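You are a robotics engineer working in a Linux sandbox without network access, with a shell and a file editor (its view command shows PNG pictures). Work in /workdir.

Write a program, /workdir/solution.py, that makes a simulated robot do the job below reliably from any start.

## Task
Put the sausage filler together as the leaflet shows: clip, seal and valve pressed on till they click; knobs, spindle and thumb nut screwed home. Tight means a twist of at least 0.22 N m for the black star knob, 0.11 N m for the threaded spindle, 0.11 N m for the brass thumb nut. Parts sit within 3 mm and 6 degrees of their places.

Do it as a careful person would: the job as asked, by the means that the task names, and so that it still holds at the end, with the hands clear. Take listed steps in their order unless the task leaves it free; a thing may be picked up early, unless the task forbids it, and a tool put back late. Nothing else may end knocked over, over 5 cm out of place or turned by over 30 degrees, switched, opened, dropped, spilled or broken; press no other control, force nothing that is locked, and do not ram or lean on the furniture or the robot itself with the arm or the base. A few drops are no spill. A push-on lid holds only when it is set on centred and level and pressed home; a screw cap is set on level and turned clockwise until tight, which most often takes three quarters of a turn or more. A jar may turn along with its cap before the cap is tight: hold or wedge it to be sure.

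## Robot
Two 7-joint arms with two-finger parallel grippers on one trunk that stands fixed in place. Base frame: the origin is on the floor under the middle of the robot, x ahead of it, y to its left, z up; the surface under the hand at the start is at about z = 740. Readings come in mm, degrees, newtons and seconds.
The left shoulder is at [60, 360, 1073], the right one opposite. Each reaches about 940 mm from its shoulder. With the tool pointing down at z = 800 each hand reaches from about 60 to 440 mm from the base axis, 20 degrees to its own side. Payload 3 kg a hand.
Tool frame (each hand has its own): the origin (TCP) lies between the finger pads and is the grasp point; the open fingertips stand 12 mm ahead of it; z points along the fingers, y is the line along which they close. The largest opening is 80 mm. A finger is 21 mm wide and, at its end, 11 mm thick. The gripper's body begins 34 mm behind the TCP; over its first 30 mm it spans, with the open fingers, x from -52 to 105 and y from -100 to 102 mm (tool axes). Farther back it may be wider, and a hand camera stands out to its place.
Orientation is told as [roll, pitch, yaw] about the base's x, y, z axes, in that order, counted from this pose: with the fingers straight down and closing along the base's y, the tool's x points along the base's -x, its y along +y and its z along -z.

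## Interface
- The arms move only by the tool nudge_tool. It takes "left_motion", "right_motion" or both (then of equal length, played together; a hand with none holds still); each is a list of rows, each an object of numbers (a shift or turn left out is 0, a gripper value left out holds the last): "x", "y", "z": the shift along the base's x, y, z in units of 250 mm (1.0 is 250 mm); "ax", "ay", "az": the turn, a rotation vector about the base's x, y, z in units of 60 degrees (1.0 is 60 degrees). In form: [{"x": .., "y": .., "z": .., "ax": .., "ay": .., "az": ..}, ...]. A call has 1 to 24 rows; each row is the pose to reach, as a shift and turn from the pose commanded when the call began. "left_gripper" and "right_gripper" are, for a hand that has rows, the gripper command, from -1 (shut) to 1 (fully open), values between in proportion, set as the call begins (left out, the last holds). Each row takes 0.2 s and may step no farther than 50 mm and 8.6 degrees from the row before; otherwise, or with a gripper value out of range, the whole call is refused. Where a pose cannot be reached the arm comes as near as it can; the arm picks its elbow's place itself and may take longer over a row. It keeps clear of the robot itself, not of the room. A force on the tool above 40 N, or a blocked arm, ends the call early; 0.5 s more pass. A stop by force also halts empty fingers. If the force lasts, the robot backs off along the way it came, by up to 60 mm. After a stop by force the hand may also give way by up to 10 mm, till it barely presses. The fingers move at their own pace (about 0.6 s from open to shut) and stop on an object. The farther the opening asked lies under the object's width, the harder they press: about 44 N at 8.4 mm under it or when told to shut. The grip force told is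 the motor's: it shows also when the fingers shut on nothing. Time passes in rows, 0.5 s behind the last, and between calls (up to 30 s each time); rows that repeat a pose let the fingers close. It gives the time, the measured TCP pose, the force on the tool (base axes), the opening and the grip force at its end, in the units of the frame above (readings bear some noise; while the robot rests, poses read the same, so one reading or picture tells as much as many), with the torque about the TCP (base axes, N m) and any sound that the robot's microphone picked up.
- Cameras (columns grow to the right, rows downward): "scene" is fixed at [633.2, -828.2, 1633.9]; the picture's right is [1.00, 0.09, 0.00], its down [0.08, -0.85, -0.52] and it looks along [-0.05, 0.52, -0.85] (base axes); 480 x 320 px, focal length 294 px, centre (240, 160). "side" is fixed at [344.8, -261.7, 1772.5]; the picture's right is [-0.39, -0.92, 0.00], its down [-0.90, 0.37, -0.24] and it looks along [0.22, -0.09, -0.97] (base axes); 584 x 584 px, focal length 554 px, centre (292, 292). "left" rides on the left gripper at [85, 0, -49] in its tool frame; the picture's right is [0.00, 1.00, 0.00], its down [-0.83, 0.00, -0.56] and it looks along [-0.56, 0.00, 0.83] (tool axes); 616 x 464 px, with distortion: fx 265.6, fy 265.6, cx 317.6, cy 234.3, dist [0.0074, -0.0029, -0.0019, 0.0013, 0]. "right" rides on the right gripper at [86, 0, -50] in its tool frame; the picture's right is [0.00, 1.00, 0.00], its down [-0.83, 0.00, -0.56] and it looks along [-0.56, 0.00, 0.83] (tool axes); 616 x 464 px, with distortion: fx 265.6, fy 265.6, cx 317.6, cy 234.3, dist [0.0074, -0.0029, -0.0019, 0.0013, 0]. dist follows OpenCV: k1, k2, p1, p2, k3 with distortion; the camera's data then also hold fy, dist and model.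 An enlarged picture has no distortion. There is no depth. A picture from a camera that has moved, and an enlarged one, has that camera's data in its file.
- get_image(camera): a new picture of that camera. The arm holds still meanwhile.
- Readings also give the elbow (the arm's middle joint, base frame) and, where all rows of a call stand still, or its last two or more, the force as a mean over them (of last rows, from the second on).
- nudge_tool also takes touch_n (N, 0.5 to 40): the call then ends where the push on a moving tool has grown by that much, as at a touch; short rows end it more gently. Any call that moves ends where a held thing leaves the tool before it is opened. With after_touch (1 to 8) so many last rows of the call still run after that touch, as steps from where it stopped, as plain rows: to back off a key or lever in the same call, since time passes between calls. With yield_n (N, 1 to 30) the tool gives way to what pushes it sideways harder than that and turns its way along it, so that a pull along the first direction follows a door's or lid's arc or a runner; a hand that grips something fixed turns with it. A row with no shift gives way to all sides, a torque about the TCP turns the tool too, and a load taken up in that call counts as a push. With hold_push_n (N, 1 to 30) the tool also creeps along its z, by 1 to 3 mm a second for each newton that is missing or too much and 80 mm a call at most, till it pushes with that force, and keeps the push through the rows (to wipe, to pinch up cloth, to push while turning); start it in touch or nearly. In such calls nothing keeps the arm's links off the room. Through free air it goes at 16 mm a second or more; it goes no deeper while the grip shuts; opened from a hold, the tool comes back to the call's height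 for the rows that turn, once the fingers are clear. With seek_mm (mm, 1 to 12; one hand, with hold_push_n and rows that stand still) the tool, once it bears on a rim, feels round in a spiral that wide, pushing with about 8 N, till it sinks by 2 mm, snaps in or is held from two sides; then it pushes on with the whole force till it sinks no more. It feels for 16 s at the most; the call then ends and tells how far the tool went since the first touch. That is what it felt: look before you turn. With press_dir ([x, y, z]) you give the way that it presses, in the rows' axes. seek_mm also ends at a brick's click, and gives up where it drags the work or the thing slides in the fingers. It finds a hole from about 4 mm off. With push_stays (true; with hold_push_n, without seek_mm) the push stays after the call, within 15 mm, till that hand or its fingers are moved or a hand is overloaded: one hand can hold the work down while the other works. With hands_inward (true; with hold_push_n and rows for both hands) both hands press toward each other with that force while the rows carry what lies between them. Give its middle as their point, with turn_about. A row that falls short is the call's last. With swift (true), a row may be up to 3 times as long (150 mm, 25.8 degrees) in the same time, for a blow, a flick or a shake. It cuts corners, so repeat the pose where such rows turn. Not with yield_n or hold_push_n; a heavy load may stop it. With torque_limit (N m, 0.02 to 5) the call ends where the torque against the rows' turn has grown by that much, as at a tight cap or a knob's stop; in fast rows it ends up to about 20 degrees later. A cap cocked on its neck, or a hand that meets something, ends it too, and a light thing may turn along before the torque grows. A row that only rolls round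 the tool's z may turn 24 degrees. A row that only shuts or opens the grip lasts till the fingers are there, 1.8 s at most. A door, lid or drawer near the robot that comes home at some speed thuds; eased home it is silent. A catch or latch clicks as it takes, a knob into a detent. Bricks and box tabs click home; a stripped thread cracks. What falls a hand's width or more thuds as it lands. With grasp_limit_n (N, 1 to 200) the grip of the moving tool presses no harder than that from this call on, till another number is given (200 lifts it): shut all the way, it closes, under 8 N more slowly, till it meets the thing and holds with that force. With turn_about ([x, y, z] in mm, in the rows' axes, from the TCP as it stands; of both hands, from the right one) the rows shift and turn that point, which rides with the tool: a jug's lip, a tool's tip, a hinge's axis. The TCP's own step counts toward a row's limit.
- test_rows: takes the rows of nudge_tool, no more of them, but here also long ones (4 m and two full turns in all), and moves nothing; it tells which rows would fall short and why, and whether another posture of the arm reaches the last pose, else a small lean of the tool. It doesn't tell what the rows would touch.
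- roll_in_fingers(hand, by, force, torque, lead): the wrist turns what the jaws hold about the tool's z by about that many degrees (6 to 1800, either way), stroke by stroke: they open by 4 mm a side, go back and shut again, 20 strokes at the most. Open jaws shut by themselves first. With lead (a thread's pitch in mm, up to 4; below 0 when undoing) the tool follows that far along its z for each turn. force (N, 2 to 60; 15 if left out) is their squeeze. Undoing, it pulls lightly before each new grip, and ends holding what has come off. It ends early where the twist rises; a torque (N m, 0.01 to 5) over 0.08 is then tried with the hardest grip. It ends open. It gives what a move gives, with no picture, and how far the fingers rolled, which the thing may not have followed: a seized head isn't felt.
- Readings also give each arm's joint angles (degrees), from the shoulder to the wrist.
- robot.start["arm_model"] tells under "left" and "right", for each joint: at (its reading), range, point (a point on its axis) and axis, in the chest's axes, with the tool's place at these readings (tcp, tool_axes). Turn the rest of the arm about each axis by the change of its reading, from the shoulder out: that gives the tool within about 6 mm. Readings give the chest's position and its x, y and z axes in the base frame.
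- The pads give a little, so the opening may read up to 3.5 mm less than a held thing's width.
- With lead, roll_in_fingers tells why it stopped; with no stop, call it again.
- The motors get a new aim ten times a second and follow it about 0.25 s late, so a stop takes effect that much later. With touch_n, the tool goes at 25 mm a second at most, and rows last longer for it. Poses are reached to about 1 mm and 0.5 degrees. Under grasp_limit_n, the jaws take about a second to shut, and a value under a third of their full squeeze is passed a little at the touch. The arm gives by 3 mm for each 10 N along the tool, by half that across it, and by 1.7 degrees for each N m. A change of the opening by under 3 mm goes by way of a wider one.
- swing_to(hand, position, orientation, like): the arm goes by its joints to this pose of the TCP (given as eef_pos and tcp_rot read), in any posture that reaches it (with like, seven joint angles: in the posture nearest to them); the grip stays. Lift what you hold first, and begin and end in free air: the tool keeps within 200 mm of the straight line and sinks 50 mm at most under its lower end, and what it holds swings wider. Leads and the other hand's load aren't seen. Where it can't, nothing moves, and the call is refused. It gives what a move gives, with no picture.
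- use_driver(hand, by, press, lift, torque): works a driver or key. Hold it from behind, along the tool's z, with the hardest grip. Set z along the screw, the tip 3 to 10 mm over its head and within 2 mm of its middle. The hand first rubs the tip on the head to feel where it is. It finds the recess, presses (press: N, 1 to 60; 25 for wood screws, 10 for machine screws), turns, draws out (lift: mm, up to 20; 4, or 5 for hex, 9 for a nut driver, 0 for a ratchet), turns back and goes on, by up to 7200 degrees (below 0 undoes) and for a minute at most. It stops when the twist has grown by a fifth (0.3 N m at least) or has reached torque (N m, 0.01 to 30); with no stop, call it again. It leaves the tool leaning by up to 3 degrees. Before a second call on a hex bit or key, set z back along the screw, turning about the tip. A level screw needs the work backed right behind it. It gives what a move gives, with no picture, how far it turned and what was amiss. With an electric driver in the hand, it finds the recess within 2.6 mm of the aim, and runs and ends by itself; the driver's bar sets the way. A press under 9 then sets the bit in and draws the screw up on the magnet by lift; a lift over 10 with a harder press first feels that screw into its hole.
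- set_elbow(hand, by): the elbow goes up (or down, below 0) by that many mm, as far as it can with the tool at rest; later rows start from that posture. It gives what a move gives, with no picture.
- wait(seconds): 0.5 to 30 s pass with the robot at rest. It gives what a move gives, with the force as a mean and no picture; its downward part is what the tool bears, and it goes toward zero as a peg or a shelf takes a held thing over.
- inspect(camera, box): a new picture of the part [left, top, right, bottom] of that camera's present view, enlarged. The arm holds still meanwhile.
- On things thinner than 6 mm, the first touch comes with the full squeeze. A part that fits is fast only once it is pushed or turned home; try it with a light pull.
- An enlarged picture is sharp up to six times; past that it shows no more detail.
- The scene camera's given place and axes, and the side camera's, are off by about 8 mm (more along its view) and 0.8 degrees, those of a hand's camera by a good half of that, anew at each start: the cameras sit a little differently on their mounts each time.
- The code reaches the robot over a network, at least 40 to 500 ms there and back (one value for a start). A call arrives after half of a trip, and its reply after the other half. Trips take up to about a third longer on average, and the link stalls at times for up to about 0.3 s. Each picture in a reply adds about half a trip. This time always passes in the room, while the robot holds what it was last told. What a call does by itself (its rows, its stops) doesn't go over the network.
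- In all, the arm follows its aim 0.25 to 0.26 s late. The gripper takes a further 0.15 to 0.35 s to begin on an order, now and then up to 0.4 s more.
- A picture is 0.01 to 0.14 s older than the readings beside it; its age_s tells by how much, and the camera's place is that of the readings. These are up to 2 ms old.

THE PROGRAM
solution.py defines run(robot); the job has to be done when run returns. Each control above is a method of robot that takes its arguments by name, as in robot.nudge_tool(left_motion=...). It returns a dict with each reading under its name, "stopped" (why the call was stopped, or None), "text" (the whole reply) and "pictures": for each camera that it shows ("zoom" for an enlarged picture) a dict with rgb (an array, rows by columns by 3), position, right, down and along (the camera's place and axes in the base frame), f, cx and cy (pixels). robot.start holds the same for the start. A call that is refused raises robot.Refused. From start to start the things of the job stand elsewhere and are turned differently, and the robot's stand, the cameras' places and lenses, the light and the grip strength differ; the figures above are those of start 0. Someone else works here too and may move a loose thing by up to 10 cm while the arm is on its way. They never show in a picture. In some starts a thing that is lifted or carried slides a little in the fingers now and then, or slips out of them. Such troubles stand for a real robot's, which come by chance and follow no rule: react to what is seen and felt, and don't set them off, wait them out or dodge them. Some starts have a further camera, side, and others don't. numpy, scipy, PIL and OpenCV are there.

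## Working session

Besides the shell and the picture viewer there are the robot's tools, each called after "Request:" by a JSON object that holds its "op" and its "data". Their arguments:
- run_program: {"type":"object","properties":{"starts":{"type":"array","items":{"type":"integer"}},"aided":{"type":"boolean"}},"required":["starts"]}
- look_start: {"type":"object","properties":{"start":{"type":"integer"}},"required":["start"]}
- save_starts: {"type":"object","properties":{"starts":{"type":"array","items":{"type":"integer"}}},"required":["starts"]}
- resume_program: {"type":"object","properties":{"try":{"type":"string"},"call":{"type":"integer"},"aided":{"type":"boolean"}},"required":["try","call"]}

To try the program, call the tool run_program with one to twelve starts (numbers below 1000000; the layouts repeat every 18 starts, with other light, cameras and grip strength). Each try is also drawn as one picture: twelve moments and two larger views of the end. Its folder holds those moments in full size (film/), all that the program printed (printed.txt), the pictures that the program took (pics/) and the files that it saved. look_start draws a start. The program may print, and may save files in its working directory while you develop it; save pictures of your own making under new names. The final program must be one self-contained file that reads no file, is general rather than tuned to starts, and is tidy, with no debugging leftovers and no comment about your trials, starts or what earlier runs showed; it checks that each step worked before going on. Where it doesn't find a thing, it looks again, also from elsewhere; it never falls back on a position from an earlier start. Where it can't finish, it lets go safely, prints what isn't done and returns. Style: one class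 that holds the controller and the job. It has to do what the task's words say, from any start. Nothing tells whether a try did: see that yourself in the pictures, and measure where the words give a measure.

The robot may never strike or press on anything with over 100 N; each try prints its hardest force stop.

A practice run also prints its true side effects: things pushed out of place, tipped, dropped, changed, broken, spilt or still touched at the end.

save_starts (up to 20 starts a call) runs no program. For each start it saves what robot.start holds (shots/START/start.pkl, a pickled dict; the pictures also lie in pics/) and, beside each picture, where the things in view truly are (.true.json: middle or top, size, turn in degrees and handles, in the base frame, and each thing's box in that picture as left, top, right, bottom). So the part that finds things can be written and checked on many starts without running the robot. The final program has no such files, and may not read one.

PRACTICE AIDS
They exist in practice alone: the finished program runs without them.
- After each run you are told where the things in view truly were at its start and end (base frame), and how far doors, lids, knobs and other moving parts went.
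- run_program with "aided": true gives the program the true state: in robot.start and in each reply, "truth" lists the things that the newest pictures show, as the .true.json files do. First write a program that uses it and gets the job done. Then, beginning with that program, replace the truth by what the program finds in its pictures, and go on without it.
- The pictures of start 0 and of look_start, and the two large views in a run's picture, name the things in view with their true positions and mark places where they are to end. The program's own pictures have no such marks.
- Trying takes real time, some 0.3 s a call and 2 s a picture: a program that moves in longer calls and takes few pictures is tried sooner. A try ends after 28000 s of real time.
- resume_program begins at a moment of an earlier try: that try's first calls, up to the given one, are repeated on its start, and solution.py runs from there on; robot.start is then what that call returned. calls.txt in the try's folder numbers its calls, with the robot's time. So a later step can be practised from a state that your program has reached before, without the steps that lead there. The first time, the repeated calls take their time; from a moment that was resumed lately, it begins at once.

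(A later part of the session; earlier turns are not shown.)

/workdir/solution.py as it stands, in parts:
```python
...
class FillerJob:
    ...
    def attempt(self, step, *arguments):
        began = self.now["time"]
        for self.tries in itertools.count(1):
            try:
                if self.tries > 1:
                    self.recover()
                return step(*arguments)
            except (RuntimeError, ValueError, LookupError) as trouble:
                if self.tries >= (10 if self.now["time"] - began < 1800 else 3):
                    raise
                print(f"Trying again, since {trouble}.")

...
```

View /workdir/m.png

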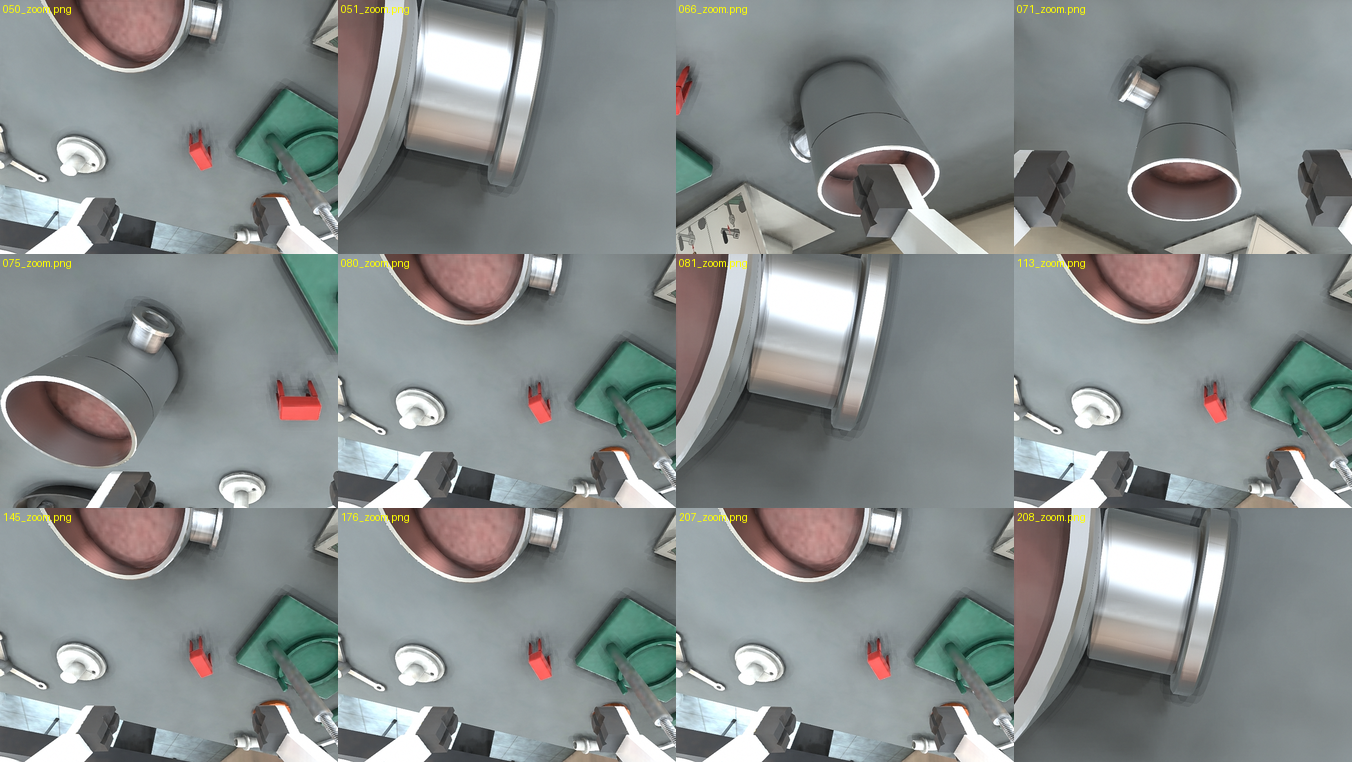

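```bash
cd /workdir && for d in runs/048_* runs/050_*; do s=${d##*start}; echo "$s (layout $((s%18))): $(sed 's/Trying again, since //' $d/printed.txt | tr '\n' '|')"; done; sed -n 668,680p solution.py; sed -n 788,900p solution.py; ls src; cat build.sh; cat ed.py
```

```text
1034 (layout 8): the hand met something.|the piston slipped out of the fingers.|the bridge slipped out of the fingers.|not in sight where it was: nut.|The filler is put together.|
1035 (layout 9): the barrel is not where it was.|the piston is not where it was.|The filler is put together.|
1036 (layout 10): the crank slipped out of the fingers.|the crank is not where it was.|The filler is put together.|
1037 (layout 11): the clip slipped out of the fingers.|The filler is put together.|
1038 (layout 12): the clip is not where it was.|The filler is put together.|
1039 (layout 13): not in sight where it was: nut.|the spindle slipped out of the fingers.|The filler is put together.|
1040 (layout 14): The filler is put together.|
1041 (layout 15): the barrel is not where it was.|The filler is put together.|
1042 (layout 16): the base is not where it was.|the clip slipped out of the fingers.|The filler is put together.|
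1043 (layout 17): the bridge slipped out of the fingers.|The filler is put together.|
1044 (layout 0): not in sight where it was: block.|The filler is put together.|
1045 (layout 1): the barrel slipped out of the fingers.|the knob 1 is not where it was.|The filler is put together.|
1046 (layout 2): the piston has slid too far in the fingers.|the piston slipped out of the fingers.|the knob 2 slipped out of the fingers.|The filler is put together.|
1047 (layout 3): The filler is put together.|
1048 (layout 4): the knob 1 slipped out of the fingers.|the crank slipped out of the fingers.|The filler is put together.|
1049 (layout 5): the clip slipped out of the fingers.|The filler is put together.|
1050 (layout 6): the filler is not where it was.|The filler is put together.|
1051 (layout 7): the clip is not where it was.|The filler is put together.|
1052 (layout 8): The filler is put together.|
1053 (layout 9): the barrel is not where it was.|the barrel is not where it was.|the barrel is not where it was.|the barrel is not where it was.|the barrel is not where it was.|The filler is put together.|
1054 (layout 10): The filler is put together.|
1055 (layout 11): the seal slipped out of the fingers.|the bridge slipped out of the fingers.|not in sight where it was: block.|The filler is put together.|
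1056 (layout 12): the bridge slipped out of the fingers.|the nut slipped out of the fingers.|the nut slipped out of the fingers.|The filler is put together.|
1057 (layout 13): The filler is put together.|
def about(point, angle):
    """The turn about the upright through a point."""
    return shift(*point) @ spin(angle) @ shift(*-np.asarray(point))


def in_sight(views, point):
    """The views that show a point, nearest first."""
    def shows(view):
        seen = apply(inv(view.pose), [point])
        return (abs(to_pixels(view, seen) - view.size / 2) < view.size / 2 - 8).all() and seen[0, 2] > 20 \
            and not hidden(view, seen, view.gripper)[0]
    return sorted(filter(shows, views), key=lambda view: norm(view.pose[:3, 3] - point))

FINGERS = np.array([(-10.5, 10.5, 0, 12, 12, 0), (-11, 11, 0, 17, -5, 0), (-12, 12, 0, 29, -17, 0)], float)


def tool_pose(place, yaw, lean=0):
    return shift(*place) @ spin(yaw) @ pitch(lean) @ DOWN


def raised(T, height):
    return shift(z=height) @ T


def lean_of(tool):
    return tilt_of(tool @ DOWN)


def wrist_of(arm, tool):
    """Where the tool's axis meets the arm, and where the forearm begins."""
    axis = tool[:3, 2]
    flange = tool[:3, 3] - 207 * axis
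    out = flange - arm.shoulder
    out -= axis * (out @ axis)
    return flange, flange - 88 * out / norm(out)


def azimuth(arm, tool):
    return bearing(wrist_of(arm, tool)[0] - arm.shoulder)


def twist(arm, tool):
    """How far the last joint is wound from the middle of its range."""
    return wrap(yaw_of(tool @ DOWN) - azimuth(arm, tool) - 45 * arm.side)


def strain(arm, tool):
    """Nothing for a pose that the arm takes with ease, and infinite for one beyond it."""
    stretch = norm(wrist_of(arm, tool)[1] - arm.shoulder)
    spare = min((714 - stretch) / 25, (stretch - 205) / 40, (154 - abs(twist(arm, tool))) / 30)
    return np.inf if spare < 0 else 4 * max(0, 1 - spare)


def within_reach(arm, tool):
    """The pose, drawn toward the shoulder or pushed from it as far as the arm needs."""
    for _ in range(3):
        out = wrist_of(arm, tool)[1] - arm.shoulder
        tool = shift(*out[:2] / norm(out[:2]) * (np.clip(norm(out), 235, 708) - norm(out))) @ tool
    return tool


def route(start, end, step, turn=None):
    """Poses along a straight line; turn is the change of heading, by default the shorter way round."""
    headings = [yaw_of(T @ DOWN) for T in (start, end)]
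    leans = [turn_of(spin(-heading) @ T @ DOWN) for heading, T in zip(headings, (start, end))]
    turn = wrap(headings[1] - headings[0]) if turn is None else turn
    count = int(max(gap(start, end) / step, (abs(turn) + norm(leans[1] - leans[0])) / 8)) + 1
    return [shift(*start[:3, 3] + share * (end - start)[:3, 3]) @ spin(headings[0] + share * turn)
            @ pose(turn=leans[0] + share * (leans[1] - leans[0])) @ DOWN for share in np.arange(1, count + 1) / count]


def crossing(arm, start, end, step):
    """A route that keeps within reach and does not wind the last joint past its ends."""
    turn = twist(arm, end) - twist(arm, start) + wrap(azimuth(arm, end) - azimuth(arm, start))
    return [within_reach(arm, T) for T in route(start, end, step, turn)]


def hand_boxes(opening, load=None):
    """The boxes of the fingers, of a load given by its points in the tool's frame, and of the body."""
    boxes = [FINGERS + np.array([0, 0, 1, 1, 0, 0]) * opening / 2]
    if load is not None:
        side = abs(load[:, 1]).max()
        boxes.append([(load[:, 0].min(), load[:, 0].max(), -side, side, load[:, 2].max(), 0)])
    return np.vstack([*boxes, HAND])


def distances(tool, boxes, points):
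    """From each point to each box; below zero inside."""
    x, y, z = apply(inv(tool), points).T[..., None]
    x0, x1, y0, y1, front, rounding = boxes.T
    excess = np.array([np.maximum(x0 - x, x - x1), np.maximum(y0 - abs(y), abs(y) - y1), z - front])
    return np.sqrt((excess.clip(0) ** 2).sum(0)) + excess.max(0).clip(max=0) - rounding


def clearance(arm, tool, boxes, points):
    """The least distances of the points from the fingers or their load, and from the rest of the arm."""
    flange, wrist = wrist_of(arm, tool)
    forearm = (arm.shoulder - wrist) / norm(arm.shoulder - wrist) + 0.45 * UP
    bulge = np.cross(flange - wrist, tool[:3, 2]) / norm(flange - wrist)
    links = np.array([flange + 40 * tool[:3, 2], wrist, wrist + 75 * bulge, wrist + 80 * forearm,
                      wrist + 80 * forearm + 50 * bulge, wrist + 160 * forearm])
    high = points[points[:, 2] > links[:, 2].min() - 130]
    near = points[(abs(points - tool[:3, 3] + 40 * tool[:3, 2]) < (190, 190, 230)).all(1)]
    least = distances(tool, boxes, near).min(0, initial=60)
    body = min(least[-len(HAND):].min(), norm(high[:, None] - links, axis=2).min(initial=130) - 70)
    return least[:-len(HAND)].min(), body


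def headroom(tool, table):
    """How far the fingertips and the hand's body stay above the table."""
    x0, x1, _, y1, front, rounding = hand_boxes(40).T
    up = tool[2, :3]
    lowest = tool[2, 3] + np.minimum(x0 * up[0], x1 * up[0]) - y1 * abs(up[1]) + front * up[2] - rounding - table
    return lowest[0], lowest[-len(HAND):].min()


def burden(arm, tools, boxes, points, table, margins):
    """How awkward it is to take each of the poses in turn; infinite if the margins can't be kept."""
    cost = max(strain(arm, tool) for tool in tools)
    if np.isinf(cost) or (np.array(headroom(tools[0], table)) < (1.4, 8)).any():
        return np.inf
    spare = np.min([clearance(arm, tool, boxes, points) for tool in tools], axis=0) - margins
    return cost + (np.array([12, 24]) / (spare + 3)).sum() if spare.min() >= 0 else np.inf


def hover(T, grip, distance):
a_geometry.py
b_shapes.py
c_parts.py
d_vision.py
e_finding.py
f_planning.py
g_job.py
h_plans.py
i_handling.py
cd /workdir && cat src/[a-z]_*.py > job.py
"""small edit helpers"""
F={k[0].upper():'/workdir/src/'+k for k in __import__('os').listdir('/workdir/src')}
F['dev']='/workdir/dev.py'
def sub(k, old, new):
    s=open(F[k]).read(); assert s.count(old)==1, (k, s.count(old), old[:70]); open(F[k],'w').write(s.replace(old,new))
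def between(k,a,b,new):
    s=open(F[k]).read(); assert s.count(a)==1,(k,s.count(a),a); i=s.index(a); j=s.index(b,i+1) if b else len(s); open(F[k],'w').write(s[:i]+new+s[j:])
```

```bash
cd /workdir && sed -n 1570,1963p solution.py
```

```text
    # ---------------------------------------------------------------------------------------- planning

    def pick_cost(self, name, T, grip, points):
        """How awkward it is to take a part at T by this grip, or to leave it there.  Late tries need less room."""
        tool = T @ grip.pose
        margins = np.array([3, 4]) - np.clip(self.tries - 2, 0, 3)
        cost = burden(self.arm, (tool, hover(T, grip, 45)), hand_boxes(grip.opening), points, self.table, margins)
        if np.isinf(cost) or distances(grip.pose, HAND, PARTS[name].shape.cloud).min() < 3:
            return np.inf
        return cost + lean_of(tool) / 12 + grip.handicap

    def grips_on(self, name):
        return turning_grips(name, self.at[name], self.table) if self.fallen(name) else PARTS[name].grips

    def picks(self, name, points):
        """The grips by which a part can be taken where it lies, with their costs, the best first."""
        costs = [(self.pick_cost(name, self.at[name], grip, points), grip) for grip in self.grips_on(name)]
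        return sorted((pair for pair in costs if np.isfinite(pair[0])), key=lambda pair: pair[0])

    def best_turn(self, name, grip, release, points, known):
        """The turn at which a part is best seated with the tool at that pose on it, and how awkward that is."""
        spec, costs = PARTS[name], {}
        margins = np.array([spec.margin, 3]) - 1.8 * bool(self.held)
        seat = self.at[spec.parent] @ spec.seat
        turns = range(0, 360, 90 if name == "crank" else spec.repeat or 15)
        if name == "nozzle":
            turns = [bearing(inv(seat)[:3, :3] @ UP) - bearing(-grip[:3, 2])]
        for turn in turns:
            tools = [seat @ spin(turn) @ shift(z=depth) @ grip for depth in (spec.stop, spec.entry + 6)]
            key = np.round(tools[0], 1).tobytes()
            if key not in known:
                known[key] = burden(self.arm, tools, hand_boxes(release), points, self.table, margins)
                known[key] += lean_of(tools[0]) / 6 - twist(self.arm, tools[0]) / 150 if spec.thread else 0
            costs[turn] = known[key] + (angle_between(tools[0], self.tool) / 200 if self.held else 0)
            if name == "crank":
                costs[turn] += abs(wrap(yaw_of(inv(self.at["base"]) @ seat) + turn)) // 45 * 6
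            if name == "barrel":
                costs[turn] += grip[1, 3] / 20
        return min(costs.items(), key=lambda pair: pair[1])

    def seatings(self, name):
        """The grips by which a part can be seated, each with its cost and the part's best turn."""
        points, known, found = self.points([name]), {}, []
        for grip in PARTS[name].grips:
            if grip.seats and not (PARTS[name].upright and lean_of(grip.pose) > 4):
                turn, cost = self.best_turn(name, grip.pose, grip.release, points, known)
                found += [(cost, grip, turn)] * int(np.isfinite(cost))
        return found

    def free_spots(self, radius, near, skip=(), taker="right"):
        """Places on the table with room for a thing of that radius, the handiest for this hand and the next first."""
        free = self.top.astype(np.uint8)
        free[cells_of(np.vstack([self.points(skip), self.reserved]))] = 0
        room = cv2.distanceTransform(cv2.morphologyEx(free, cv2.MORPH_OPEN, disc(8)), cv2.DIST_L2, 5) * CELL
        spots = lattice(XS[::10], YS[::10], [self.table])
        spare = room[cells_of(spots)] - radius
        away = np.array([norm((spots - arm.shoulder)[:, :2], axis=1) for arm in (self.arm, self.arms[taker])])
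        costs = 70 / spare.clip(1) + norm(spots - near, axis=1) / 200 + ((abs(away - 540) / 200) ** 4).mean(0)
        usable = (spare > 18) & (away > 330).all(0) & (away < 770).all(0)
        return [spots[k] for k in np.argsort(costs) if usable[k]]

    def ways_up(self, name, picks):
        """Costs, grips and poses by which one hand can leave a fallen part upright, the best first."""
        ways = [(cost + tilt_of(T) / 3, grip, T) for cost, grip in picks[:60]
                for T in tipping(PARTS[name].shape, grip.pose, yaw_of(self.at[name] @ grip.pose @ DOWN))]
        return sorted(ways, key=lambda way: way[0])

    def handovers(self, name, takes):
        """Ways to pass a fallen part on: a cost, the left's grip, one of those for the right, and where they meet."""
        left, right, points, found = self.arms["left"], self.arms["right"], self.points([name]), []
        place = self.over_table((*(left.shoulder + right.shoulder)[:2] / 2 + (400, 0), self.table + 310))
        gives = self.grips_on(name)
        for give in gives[::len(gives) // 50 | 1]:
            opposed = sorted(takes, key=lambda take: take.pose[:3, 2] @ give.pose[:3, 2] + lean_of(take.pose) / 40)
            rooms = [(room_between(give, take), take) for take in opposed[:24:len(takes) // 50 + 1]]
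            for room, take in sorted(rooms, key=lambda pair: -min(pair[0], 6))[:4]:
                for T in meetings(give, take, place) if room > 0 else ():
                    cost = sum(burden(arm, [tool], hand_boxes(80), points, self.table, (15, 15))
                               + abs(twist(arm, tool)) / 60 + max(0, lean_of(tool) - 90) / 5
                               for arm, tool in ((left, T @ give.pose), (right, T @ take.pose)))
                    found += [(cost + 12 / (room + 2), give, take, T)] * int(np.isfinite(cost))
        return sorted(found, key=lambda way: way[0])

    def plan_aside(self, name, wanted):
        """Grips and free places for a loose part, where it can be taken by one of the wanted grips.

        A fallen part is left upright if the hand can do that, or else where it can be stood up or passed on.
        """
        shape, points, taker = PARTS[name].shape, self.points([name]), "right"
        later, picks, options = np.vstack([points, self.reserved]), self.picks(name, points), []
        rest = self.at[name] if self.fallen(name) else PARTS[name].rest
        ways = [(cost, grip, rested(shape, spin(yaw_of(self.at[name] @ inv(rest))) @ rest)) for cost, grip in picks[:8]]
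        if self.fallen(name):
            leaning = [(0, grip) for grip in self.grips_on(name)[::-1]]
            if upright := self.ways_up(name, picks):
                ways, wanted = upright[:16], []
            elif upright := self.ways_up(name, leaning):
                wanted = [way[1] for way in upright]
            else:
                taker, wanted = "left", [way[1] for way in self.handovers(name, wanted)[:36:3]]
        if not ways:
            return []
        radius = norm(apply(ways[0][2], shape.cloud)[:, :2], axis=1).max()
        spots = self.free_spots(radius, self.cloud(name).mean(0), [name], taker)
        for rank, spot in enumerate(spots[:90:3]):
            for angle in range(-180, 180, 30):
                place = shift(*spot) @ spin(angle)
                with self.acting(taker):
                    again = [self.pick_cost(name, place @ ways[0][2], grip, later) for grip in wanted[:12]]
                again = min(again, default=0) + rank / 4 + abs(angle) / 180
                options += [(cost + again + self.pick_cost(name, place @ T, grip, points), grip, place @ T)
                            for cost, grip, T in ways if np.isfinite(again)]
            if rank >= 2 and any(np.isfinite(cost) for cost, _, _ in options):
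                break
        return [(grip, T) for cost, grip, T in sorted(options, key=lambda entry: entry[0])[:8] if np.isfinite(cost)]

    def slides(self, name, way, points):
        """The lengths by which a part has room to slide that way, each with how awkward it then is to take."""
        cloud, found = self.cloud(name), []
        obstacles = KDTree(points[points[:, 2] > cloud[:, 2].min() + 3] - 4 * UP)
        for length in (45, 80, 120):
            room = [obstacles.query(cloud + distance * way)[0].min() for distance in span(0, length, 10)]
            if min(room) > min(8, room[0] - 2) and self.top[cells_of(cloud + (length + 60) * way)].all():
                T = shift(*length * way + (self.table - cloud[:, 2].min()) * UP) @ self.at[name]
                costs = [self.pick_cost(name, T, grip, points) for grip in self.grips_on(name)[:24]]
                found.append((length, min([*costs, 60 - min(room[-1], 100) / 5]) + length / 30))
        return found

    def shoves(self, name):
        """Strokes by which the shut fingers can push a part to where it is easier to take, the best first.

        Each is given as a cost, the tool's first and last pose, and the part's shift.
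        """
        cloud, points, boxes, found = self.cloud(name), self.points([name]), hand_boxes(0), []
        floors, backs = [max(cloud[:, 2].min(), self.table)], span(0, 130, 2.5)
        if plate_distance(self.at["base"], cloud).min() < 15:
            floors.append(self.table + 20)
        for heading in ALL_ROUND:
            way = apply(spin(heading), (1, 0, 0))
            slides = self.slides(name, way, points)
            for turn, lean, floor in lattice(range(0, 360, 45), range(-60, 61, 15), floors) if slides else ():
                tool = tool_pose(cloud.mean(0), heading + turn, lean)
                tool = raised(tool, 3 - headroom(tool, floor)[0])
                least = distances(tool, boxes, cloud + backs[:, None, None] * way).min(0)
                back = backs[least.min(1) < 5].max(initial=0) + 2.5
                if least.min() > -3 or least[:, len(FINGERS):][backs >= back - 7].min() < 3:
                    continue
                for length, later in slides:
                    tools = [shift(*(distance - back) * way) @ tool for distance in (0, length / 2, length + 7)]
                    cost = burden(self.arm, [*tools, raised(tools[0], 45)], boxes, points, floor, (2, 4))
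                    if np.isinf(cost):
                        break
                    found.append((cost + later + (abs(lean) + back) / 12, tools[0], tools[2], shift(*length * way)))
        return sorted(found, key=lambda stroke: stroke[0])

    def filler_cloud(self, base, before=None):
        """Points of the filler with its base at that pose, as it is going to be before that step."""
        at = {"base": base}
        for name in STEPS[:STEPS.index(before) if before else None]:
            at[name] = at[PARTS[name].parent] @ PARTS[name].seat
        return np.vstack([apply(T, PARTS[name].shape.cloud) for name, T in at.items()])

    def hemmed_in(self, base):
        """The parts that could not be taken when their turn comes, with the filler built at that pose."""
        block = [self.cloud(name) for name in self.family("block")]
        fixed = np.vstack([self.strangers, block[0]])
        found = set()
        for name in self.loose() + self.family("block")[1:]:
            if gap(self.at[name], base) < 260:
                others = block[1:] if name not in self.holder else []
                points = np.vstack([fixed, self.filler_cloud(base, name), *others])
                if not any(np.isfinite(self.pick_cost(name, self.at[name], grip, points))
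                           for grip in self.grips_on(name)) and self.picks(name, fixed):
                    found.add(name)
        return found

    def nozzle_room(self, base):
        """What is in the way of the nozzle and the clip with the base at that pose."""
        nozzle = base @ PARTS["barrel"].seat @ PARTS["nozzle"].seat
        tools = [base @ tool_pose((0, -FLANGE - reach, 45), 90) for reach in (35, 66)]
        tools.append(base @ tool_pose((0, -FLANGE, 70), 90, -25))
        if np.isinf(max(strain(self.arm, tool) for tool in tools)):
            return {"out of reach"}
        tube = apply(nozzle, lattice([0], [0], span(0, 115, 10)))
        clouds = {name: self.cloud(name) for name in self.at if name not in self.family("base") + ["barrel", "nozzle"]}
        return {name for name, points in {**clouds, "strangers": self.strangers}.items() if len(points) and (
            min(min(clearance(self.arm, tool, hand_boxes(40), points)) for tool in tools) < 10
            or norm((points[:, None] - tube) * (1, 1, 0.8), axis=2).min() < 27)}

    def post_grip(self, path, side, points):
        """A grip on a post that can be kept while the base goes along the path."""
        options = []
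        for grip in PARTS["base"].grips:
            tools = [B @ shift(side * POST) @ grip.pose for B in (path[0], path[len(path) // 2], path[-1])]
            if abs(twist(self.arm, tools[2]) - twist(self.arm, tools[0])) < 170:
                cost = sum(burden(self.arm, [T], hand_boxes(grip.opening), points, self.table, (4, 6)) for T in tools)
                options.append((cost + lean_of(grip.pose) / 3, grip))
        cost, grip = min(options, key=lambda pair: pair[0])
        return Record(**{**vars(grip), "pose": shift(side * POST) @ grip.pose}) if np.isfinite(cost) else None

    def plan_base(self, stations, loose):
        """The cheapest way to walk the base to where the filler can be built, not by its former stations.

        Gives the pivots, those of the loose parts that are in the way, and the points that must stay free.
        """
        filler = self.family("base")
        clouds = {name: self.cloud(name) for name in self.at if name not in filler}
        clouds["strangers"] = self.strangers
        fixed = self.points([*loose, *filler])
        plate = lattice(span(-110, 110, 20), span(-60, 72, 20), [0])
        ahead = lattice(span(-45, 45, 15), span(-195, -60, 15), [0])
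        queue, visited, order = [(0, 0, "reached", self.at["base"], [], set())], set(), itertools.count(1)
        while queue and next(order) < 100000:
            cost, _, stage, base, pivots, blockers = heapq.heappop(queue)
            if stage == "checked":
                swept = [apply(B, plate) for _, path in pivots for B in path]
                return pivots, blockers, np.vstack([self.filler_cloud(base), apply(base, ahead), *swept])
            if stage == "roomy":
                if all(self.post_grip(path, side, fixed) is not None for side, path in pivots):
                    more = self.hemmed_in(base) - blockers
                    if more <= loose:
                        heapq.heappush(queue, (cost + len(more), next(order), "checked", base, pivots, blockers | more))
                continue
            heading = bearing(base[:3, 3] - self.arm.shoulder) - yaw_of(base)
            work = max(strain(self.arm, base @ tool_pose(point, heading))
                       for point in ((POST, 0, 225), (-POST, 0, 225), (0, 0, 310)))
            if np.isfinite(work) and (more := self.nozzle_room(base) - blockers) <= loose:
                heapq.heappush(queue, (cost + len(more) + work / 3, next(order), "roomy",
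                                       base, pivots, blockers | more))
            for side, angle in lattice(SIDES, (-90, -70, -50, -32, -16, 16, 32, 50, 70, 90)):
                path = pivoting(base, side, angle, 10)
                key = tuple(np.round([*path[-1][:2, 3] / 14, yaw_of(path[-1]) / 9]))
                posts = [apply(B, (side * POST, 0, 0)) for B in (path[0], path[-1])]
                if key in visited or len(pivots) > 4 or norm((posts - self.arm.shoulder)[:, :2], axis=1).max() > 860:
                    continue
                if any(gap(path[-1], B) < 12 and angle_between(path[-1], B) < 6 for B in stations):
                    continue
                hit = {name for name, points in clouds.items() if in_sweep(path, points)}
                if hit <= loose and self.top[cells_of(apply(path[-1], plate * 1.15))].all():
                    visited.add(key)
                    heapq.heappush(queue, (cost + 1 + abs(angle) / 250 + len(hit - blockers), next(order), "reached",
                                           path[-1], pivots + [(side, path)], blockers | hit))
        raise RuntimeError("there is no place to build the filler")

    # ---------------------------------------------------------------------------------------- handling

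    def take_hold(self, name, T, grip):
        """Comes down on a thing that is at T and shuts the fingers on it."""
        grasp = T @ grip.pose
        touched = self.move(hover(T, grip, 22), step=8, touch_n=8)
        if not touched:
            self.settle(hover(T, grip, 22))
            touched = self.move(grasp, step=4, touch_n=6)
        if not touched:
            self.settle(grasp)
            self.set_jaws(0, grasp_limit_n=200)
            if abs(self.width - grip.width) < 3:
                return
            self.set_jaws(grip.opening)
        self.lost.add("block" if self.holder.get(name) == "block" else name)
        raise RuntimeError(f"the fingers do not get the {name} as they should")

    def hold(self, name, grip, rest):
        """Notes that a part is now in the hand; rest is how it is to lie if it must be put away."""
        miss = apply(inv(self.at.pop(name) @ grip.pose), self.tool[:3, 3])
        self.held = Record(name=name, grip=grip.pose @ shift(*miss * (1, 0, 1)), rest=rest, width=grip.width,
                           release=grip.release, seats=grip.seats, turning=grip.turning)

    def pick(self, name, grip):
        if not self.arm.calibrated:
            self.match_camera(self.cloud(name).mean(0))
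        before = self.at[name]
        self.travel(hover(before, grip, 55), grip.opening, glance=True)
        self.measure(name)
        T = self.at[name]
        if gap(before, T) > 4 and np.isinf(self.pick_cost(name, T, grip, self.points([name]))):
            raise RuntimeError(f"the {name} needs another grip")
        self.take_hold(name, T, grip)
        self.hold(name, grip, T if grip.turning else PARTS[name].rest)
        if self.holder.pop(name, None):
            self.move(shift(*42 * T[:3, 2]) @ self.tool, step=4)
        else:
            self.move(raised(self.tool, 32), step=8)
        self.check_load([self.look_at(name, self.load)])

    def take_over(self, take):
        """The right hand takes the part that the left holds out, and the left draws back."""
        name, T, headlong = self.held.name, self.load, Record(**{**vars(take), "turning": True})
        try:
            with self.acting("right"):
                self.travel(hover(T, headlong, 150), take.opening)
                self.move(hover(T, headlong, 55), touch_n=8)
                view = self.look_at(name, T)
            self.check_load([self.look_at(name, T), view])
            T = self.load
            with self.acting("right"):
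                self.take_hold(name, T, headlong)
        except RuntimeError:
            self.back_out("right")
            raise
        self.let_go()
        self.arm = self.arms["right"]
        self.hold(name, take, PARTS[name].rest)
        self.back_out("left")
        self.park()

    def back_out(self, hand):
        """Draws that empty hand back along its fingers, and parks it."""
        with self.acting(hand):
            self.move(self.tool @ shift(z=-130), step=10)
            self.park()

    def hand_over(self, name, takes):
        """Turns a fallen part by passing it from the left hand to the right, and tells whether it could."""
        points = self.points([name])
        with self.acting("left"):
            ways = [(cost + self.pick_cost(name, self.at[name], way[0], points), *way)
                    for cost, *way in self.handovers(name, takes)[:400]]
        for _, give, take, T in sorted((way for way in ways if np.isfinite(way[0])), key=lambda way: way[0])[:20]:
            self.use("left")
            grasp = self.at[name] @ give.pose
            with self.acting("right"):
                possible = self.reaches([T @ take.pose @ shift(z=-150), T @ take.pose])
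            if possible and self.reaches([grasp, raised(grasp, 60), T @ give.pose, T @ give.pose @ shift(z=-130)]):
                self.pick(name, give)
                self.travel(T @ self.held.grip)
                self.take_over(take)
                return True
        self.use("right")
        return False

    def let_go(self):
        held, self.at[self.held.name], self.held = self.held, self.load, None
        self.set_jaws(held.release)

    def set_down(self, T):
        """Lowers the part in the hand on to the table at that pose, and leaves it."""
        name, turned = self.held.name, self.held.turning
        self.travel(raised(T @ self.held.grip, 25))
        self.check_load([self.look_at(name, self.load)])
        if lean_of(T @ self.held.grip) > 60 or headroom(T @ self.held.grip, self.table)[1] < 2:
            T = raised(self.load, self.table - apply(self.load, PARTS[name].shape.cloud)[:, 2].min())
        if not self.move(raised(T @ self.held.grip, 10), step=4, touch_n=8):
            self.move(raised(T @ self.held.grip, -10), step=2, touch_n=5)
        self.let_go()
        self.at[name] = T
        self.rise(55)
        if not turned:
            self.measure(name)
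        elif not self.examine(name, self.cloud(name).mean(0)):
            self.lost.add(name)
            raise RuntimeError(f"the {name} did not stay where it was set down")

    def set_aside(self, name, wanted=None):
        """Moves a part to a free place, or a neighbour that leaves no room for the hand; tells whether it could."""
        neighbours = [other for other in self.loose() if other != name and gap(self.at[other], self.at[name]) < 190]
        neighbours.sort(key=lambda other: gap(self.at[other], self.at[name]))
        for other, hand in itertools.product([name] * (name in self.loose()) + neighbours, ("right", "left")):
            cleared = [name] + (neighbours[:neighbours.index(other) + 1] if other != name else [])
            usual = [grip for grip in PARTS[other].grips if grip.seats and not grip.handicap]
            with self.acting(hand):
                if other != name and (self.picks(name, self.points([name]))
                                      or not self.picks(name, self.points(cleared))):
                    continue
                plans = self.plan_aside(other, wanted if wanted and other == name else usual)
            for grip, T in plans:
                self.use(hand)
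                grasp = self.at[other] @ grip.pose
                if self.reaches([grasp, raised(grasp, 60), T @ grip.pose]):
                    self.pick(other, grip)
                    self.set_down(T)
                    self.use("right")
                    return True
        return name in self.loose() and any(self.shove(name, hand) for hand in ("right", "left"))

    def shove(self, name, hand):
        """Pushes a part that can't be gripped along with that hand's fingertips, and tells whether it could."""
        with self.acting(hand):
            strokes = self.shoves(name)
        for _, start, end, motion in strokes[:8]:
            self.use(hand)
            if self.reaches([raised(start, 60), start, end]):
                self.travel(raised(start, 60), 0)
                self.settle(raised(start, 45))
                if not self.move(start, step=4, touch_n=4):
                    self.move(end, step=5, touch_n=6)
                    self.displace(name, motion)
                self.rise(65)
                self.use("right")
                self.lost.add(name)
                self.recover()
                return True
        return False
```

```bash
cd /workdir && cat lay.py; echo ------; cat dry.py; echo -----; cat dev.py | head -120; ls shots | tr '\n' ' '
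```

```text
import json,glob,numpy as np,cv2
from vis import pose,apply
def things(s):
    T={}
    for f in sorted(glob.glob(f'shots/{s}/pics/*.true.json')):
        for t in json.load(open(f))['things']: T[(t['name'],tuple(t['centre']))]=t
    return list(T.values())
if __name__=='__main__':
    tiles=[]; k=.36
    for s in range(18):
        im=np.full((int(850*k),int(1350*k),3),255,np.uint8)
        px=lambda P:np.int32(np.c_[(500-P[:,1])*k,(1050-P[:,0])*k])
        for y in(360,-360): cv2.circle(im,tuple(map(int,px(np.array([[60,y]]))[0])),int(800*k),(200,200,200))
        for t in things(s):
            n=t['name']; a,b,c=np.array(t['size'])/2
            if 'nozzle'==n.split()[-1]: a=c
            T=pose((*t['centre'][:2],0),t['yaw'])
            col=(0,0,0)
            for key,cc in dict(green=(0,130,0),red=(0,0,255),orange=(0,140,255),blue=(255,0,0),brass=(0,190,220),white=(180,180,180),barrel=(200,120,200),block=(60,110,160),spindle=(255,160,0),crank=(120,0,0),crown=(255,0,255)).items():
                if key in n: col=cc; break
            if any(w in n for w in('seal','piston','knob','nut','valve','threaded')): cv2.circle(im,tuple(map(int,px(T[None,:3,3])[0])),int(a*k),col,2)
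            else: cv2.polylines(im,[px(apply(T,[(a,b,0),(-a,b,0),(-a,-b,0),(a,-b,0)]))],True,col,2 if 'leaf' not in n else 1)
            if 'filler base' in n: cv2.polylines(im,[px(apply(T,[(0,0,0),(0,-180,0)]))],True,(0,0,255),1)
        cv2.putText(im,str(s),(5,20),0,.7,(0,0,0),2); im[-1]=0; im[:,-1]=0; tiles.append(im)
    cv2.imwrite('m.png',np.vstack([np.hstack(tiles[i:i+3]) for i in range(0,18,3)]))
    for s in range(18):
        print(s,{t['foot_top_z'][0] for t in things(s) if 'base' in t['name']},[(t['name'],t['centre'],t['size'],t['yaw']) for t in things(s) if 'leaf' in t['name'] or 'crown knob' in t['name'] or 'round' in t['name']])
------
import sys,time
from dev import *
class Dry(Dev):
    def say(s,*a): s.log.append(' '.join(map(str,a)))
    def reaches(s,stops): return True
    def study(s,n): pass
    def park(s): pass
    def calibrate(s,n): pass
    def pick(s,n,g):
        T=s.at[n]@g.pose; c=s.pick_cost(n,s.at[n],g,s.points([n]))
        if lean_of(T)>20 or c>5 or g.handicap or s.arm.hand=='left': s.say(f'{n}({"LEFT "*(s.arm.hand=="left")}w{g.width} l{lean_of(T):.0f} c{c:.0f})')
        s.held=Record(name=n,grip=g.pose,release=g.release); del s.at[n]; s.holder.pop(n,0)
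    def set_down(s,T): s.say('ASIDE',s.held.name); s.at[s.held.name]=T; s.held=None
    def pivot_base(s,side,path): s.say('PIVOT',round(wrap(yaw_of(path[-1])-yaw_of(path[0])))); s.displace('base',path[-1]@inv(s.at['base']))
    def mount(s,n):
        sp=PARTS[n]
        if n in('barrel','nozzle','clip'): s.make_room()
        s.fetch(n); turn,c=s.best_turn(n,s.held.grip,s.held.release-5,s.points(),{})
        s.at[n]=s.at[sp.parent]@sp.seat@spin(0 if sp.thread else turn); s.holder[n]=sp.parent; s.held=None
def dry(f,prep=None):
    j=Dry(None,f); j.log=[]; t=time.time()
    if prep: prep(j)
    try:
        for n in STEPS: j.mount(n)
    except RuntimeError as e: j.say('FAILED',e)
    print(f,f'{time.time()-t:.0f}s',' '.join(j.log),flush=True); return j
if __name__=='__main__':
    for a in sys.argv[1:]: dry(f'lay{a}.pkl' if a.isdigit() else a)
-----
import pickle,time,os,re,traceback
import job
from job import *
from data import KEY,OFF,draw
np.set_printoptions(precision=1,suppress=True,linewidth=200)
STD=('stops so far','time','left_','right_','chest','left joints','right joints')
def short(t):
    t=' | '.join(l for l in t.split('\n') if not l.startswith(STD))
    t=re.sub(r'\(\w+ hand\): the force on the tool changed by as much as was asked[^|]*','TOUCH',t)
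    return re.sub(r'; the commanded pose[^|]*','',t)
class Dev(FillerJob):
    def __init__(s,robot,state=None):
        s.n=0; s.k=0; s.truth=[]; s.t0=time.time()
        if state:
            s.tries=1; s.__dict__.update(pickle.load(open(state,'rb'))); s.robot=robot
        else: FillerJob.__init__(s,robot)
    def say(s,*a): print(f'[{s.n} {s.now["time"]:.0f}s]',*a,flush=True,file=open('log.txt','a'))
    def dump(s,tag):
        d={k:v for k,v in s.__dict__.items() if k not in('robot','view')}; d['now']={k:v for k,v in s.now.items() if k!='pictures'}
        pickle.dump(d,open(f'state_{s.n}_{tag.replace(" ","")}.pkl','wb'))
    def call(s,control,**a):
        s.n+=1
        r=FillerJob.call(s,control,**a)
        if control=='inspect':
            s.truth=r.get('truth') or []
            s.__dict__.setdefault('alltruth',{}).update({(t['name'],round(t['centre'][1]/40) if 'star' in t['name'] else 0):t for t in s.truth})
        elif short(r['text']) and not (control=='test_rows' and 'fall short' not in r['text']):
            s.say('   ',control.replace('nudge_tool',''),s.reading[:3,3],'w',s.width,'F',s.force,{k:v for k,v in a.items() if 'motion' not in k and k!='press_dir'},short(r['text'])[:230])
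        return r
    def track(s,aim,doubt):
        print(s.n,s.arm.hand,*np.round(np.r_[(s.reading-aim)[:3,3],gap(aim,s.tool),angle_between(aim,s.tool),np.trace(doubt),np.trace(s.arm.doubt)],2),int(bool(s.now['stopped'])),file=open('track.txt','a'))
        FillerJob.track(s,aim,doubt)
    def look(s,*a):
        s.view=FillerJob.look(s,*a); s.view.n=s.n
        print(s.n,s.arm.hand,*np.round(s.view.pose[:3].ravel(),5),file=open('views.txt','a')); return s.view
    def error(s,name,T,truth=None):
        k=name.split()[0]; c=apply(T,-np.array(OFF[k]))
        ts=[t for t in (s.truth if truth is None else truth) if KEY.get(t['name'])==k]
        if not ts: return ''
        t=min(ts,key=lambda t:norm(c-t['centre'])); rep=PARTS[name].repeat
        yaw=bearing(-T[:3,2]) if k=='nozzle' else yaw_of(T)
        rep=360 if k=='nozzle' else rep
        return f"err {c-t['centre']} yaw {(yaw-t['yaw']+rep/2)%rep-rep/2 if rep else 0:.1f} tilt {tilt_of(T):.1f}/{t['tilt']}"
    def note(s,tag,name,T,views,bodies=None,more=''):
        s.k+=1; s.say(f'  #{s.k}',tag,name,T[:3,3],f'q{LAST[0]:.2f}',s.error(name,T),more)
        others=s.bodies(s.at) if s.held and s.held.name==name else s.occluders([name] if bodies is None else s.family('base'))
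        im=np.hstack([cv2.resize(draw(v,bodies or [(PARTS[name].shape,T)],others),(616,464)) for v in views])
        cv2.imwrite(f'o{s.k:03d}_{tag}_{name.replace(" ","")}.jpg',im[...,::-1])
    def measure(s,name,*a,**k):
        try: FillerJob.measure(s,name,*a,**k)
        finally: s.note('study' if k.get('closely') else 'measure',name,s.at[name],[s.view])
    def check_load(s,views,*a):
        g=s.held.grip; r=FillerJob.check_load(s,views,*a); d=inv(s.held.grip)@g
        s.note('load'+str(len(views)),s.held.name,s.load,views,more=f'slid {d[:3,3]} {turn_of(d)}'); return r
    def check_filler(s,views,*a):
        b=s.at['base']
        try: FillerJob.check_filler(s,views,*a)
        finally: s.note('filler','base',s.at['base'],views[-1:],s.bodies(s.family('base')),f"moved {(s.at['base']-b)[:2,3]} {yaw_of(s.at['base']@inv(b)):.1f}")
    def observe(s,name,T):
        v=FillerJob.observe(s,name,T)
        if v: s.note('side','base',s.at['base'],v[1:],s.bodies(s.family('base')),f"cam {v[0].pose[:3,3]} {(v[0].pose-s.arms['left'].tool@s.arms['left'].mount)[:3,3]}")
        else: s.say('  NO SIDE VIEW',s.watching,LAST[0])
        return v
    def check_posts(s):
        b=s.at['base']; FillerJob.check_posts(s); s.note('posts','base',s.at['base'],[s.view],s.bodies(['base']),f"moved {(s.at['base']-b)[:2,3]} {yaw_of(s.at['base']@inv(b)):.1f}")
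    def inspect_seat(s,name,**k):
        r=None
        try: r=FillerJob.inspect_seat(s,name,**k); return r
        finally: s.note('review',name,s.at[name],REFIT[0],more=f'off {r and round(r,1)}')
    def push_home(s):
        r=FillerJob.push_home(s); s.say('  push',r,'clicked'*s.clicked,(inv(s.seat_of(s.held.name))@s.load)[:3,3]); return r
    def start_thread(s):
        r=FillerJob.start_thread(s); s.say('  pull',r); return r
    def true_knob(s,g):
        r=FillerJob.true_knob(s,g); s.say('knob?',g[:2,3],r is not None,LAST[:2]); return r
    def match_camera(s,p):
        m=s.arm.mount; FillerJob.match_camera(s,p); s.say('matched',m[:3,3],'->',s.arm.mount[:3,3],turn_of(inv(m)@s.arm.mount),FITS[-8:][1::2])
    def calibrate(s,name='base'):
        FillerJob.calibrate(s); s.say('calibrated',s.arm.mount[:3,3],'table',round(s.table,1),LAST[0],s.error(name,s.at[name]))
    def survey(s):
        FillerJob.survey(s)
        for n in s.at: s.say('   ',n,s.at[n][:3,3],s.error(n,s.at[n],list(s.alltruth.values())))
        s.dump('survey')
    def mount(s,name,*a):
        s.dump(name); s.say('=====',name,f'real {time.time()-s.t0:.0f}s'); return FillerJob.mount(s,name,*a)
    def pick(s,name,grip):
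        T=s.at[name]@grip.pose; s.say('pick',name,s.arm.hand,f'w{grip.width} twist {twist(s.arm,T):.0f} lean {lean_of(T):.0f}'); return FillerJob.pick(s,name,grip)
    def take_over(s,take):
        s.say('take over',s.held.name,s.tool[:3,3],f'lean {lean_of(s.tool):.0f}',s.now['left_joint angles']); FillerJob.take_over(s,take); s.say('taken',s.tool[:3,3],s.width)
    def set_down(s,T): s.say('set down',T[:3,3]); return FillerJob.set_down(s,T)
    def shove(s,name,hand):
        s.say('SHOVE',name,hand,s.at[name][:3,3]); r=FillerJob.shove(s,name,hand); s.say('shoved',r,s.at[name][:3,3],tilt_of(s.at[name])); return r
    def pivot_base(s,side,path): s.say('pivot',side,path[-1][:2,3],round(yaw_of(path[-1]))); return FillerJob.pivot_base(s,side,path)
    def examine(s,name,place):
        r=FillerJob.examine(s,name,place); s.note('examine',name,s.at[name],[s.view],more=f'{place} {r}'); return r
    def search_table(s,name,*a): s.say('SEARCH',name); return FillerJob.search_table(s,name,*a)
    def attempt(s,step,*a):
        def logged(*a):
            try: return step(*a)
            except Exception as e:
                s.say('!!!!! TROUBLE',e); s.dump('trouble')
                if not isinstance(e,RuntimeError): s.say(traceback.format_exc())
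                raise
        return FillerJob.attempt(s,logged,*a)
    def recover(s):
        try: FillerJob.recover(s)
        except RuntimeError as e: s.say('!!!!! IN RECOVERY',e); raise
FITS=[]; LAST=[0,0]; REFIT=[None]
_fit,_refit=job.fit,job.refit
def fit(*a,**k):
    r=_fit(*a,**k); LAST[:]=[round(float(r.quality),2),LAST[0]]; FITS.append(LAST[0]); return r
def refit(views,*a):
    REFIT[0]=views; r=_refit(views,*a); LAST[0]=r.quality; return r
job.fit,job.refit=fit,refit
0 1 10 1016 11 12 123456 13 14 15 16 17 18 19 2 20 27 3 34 4 5 5000 6 7 77777 8 9 999 
```

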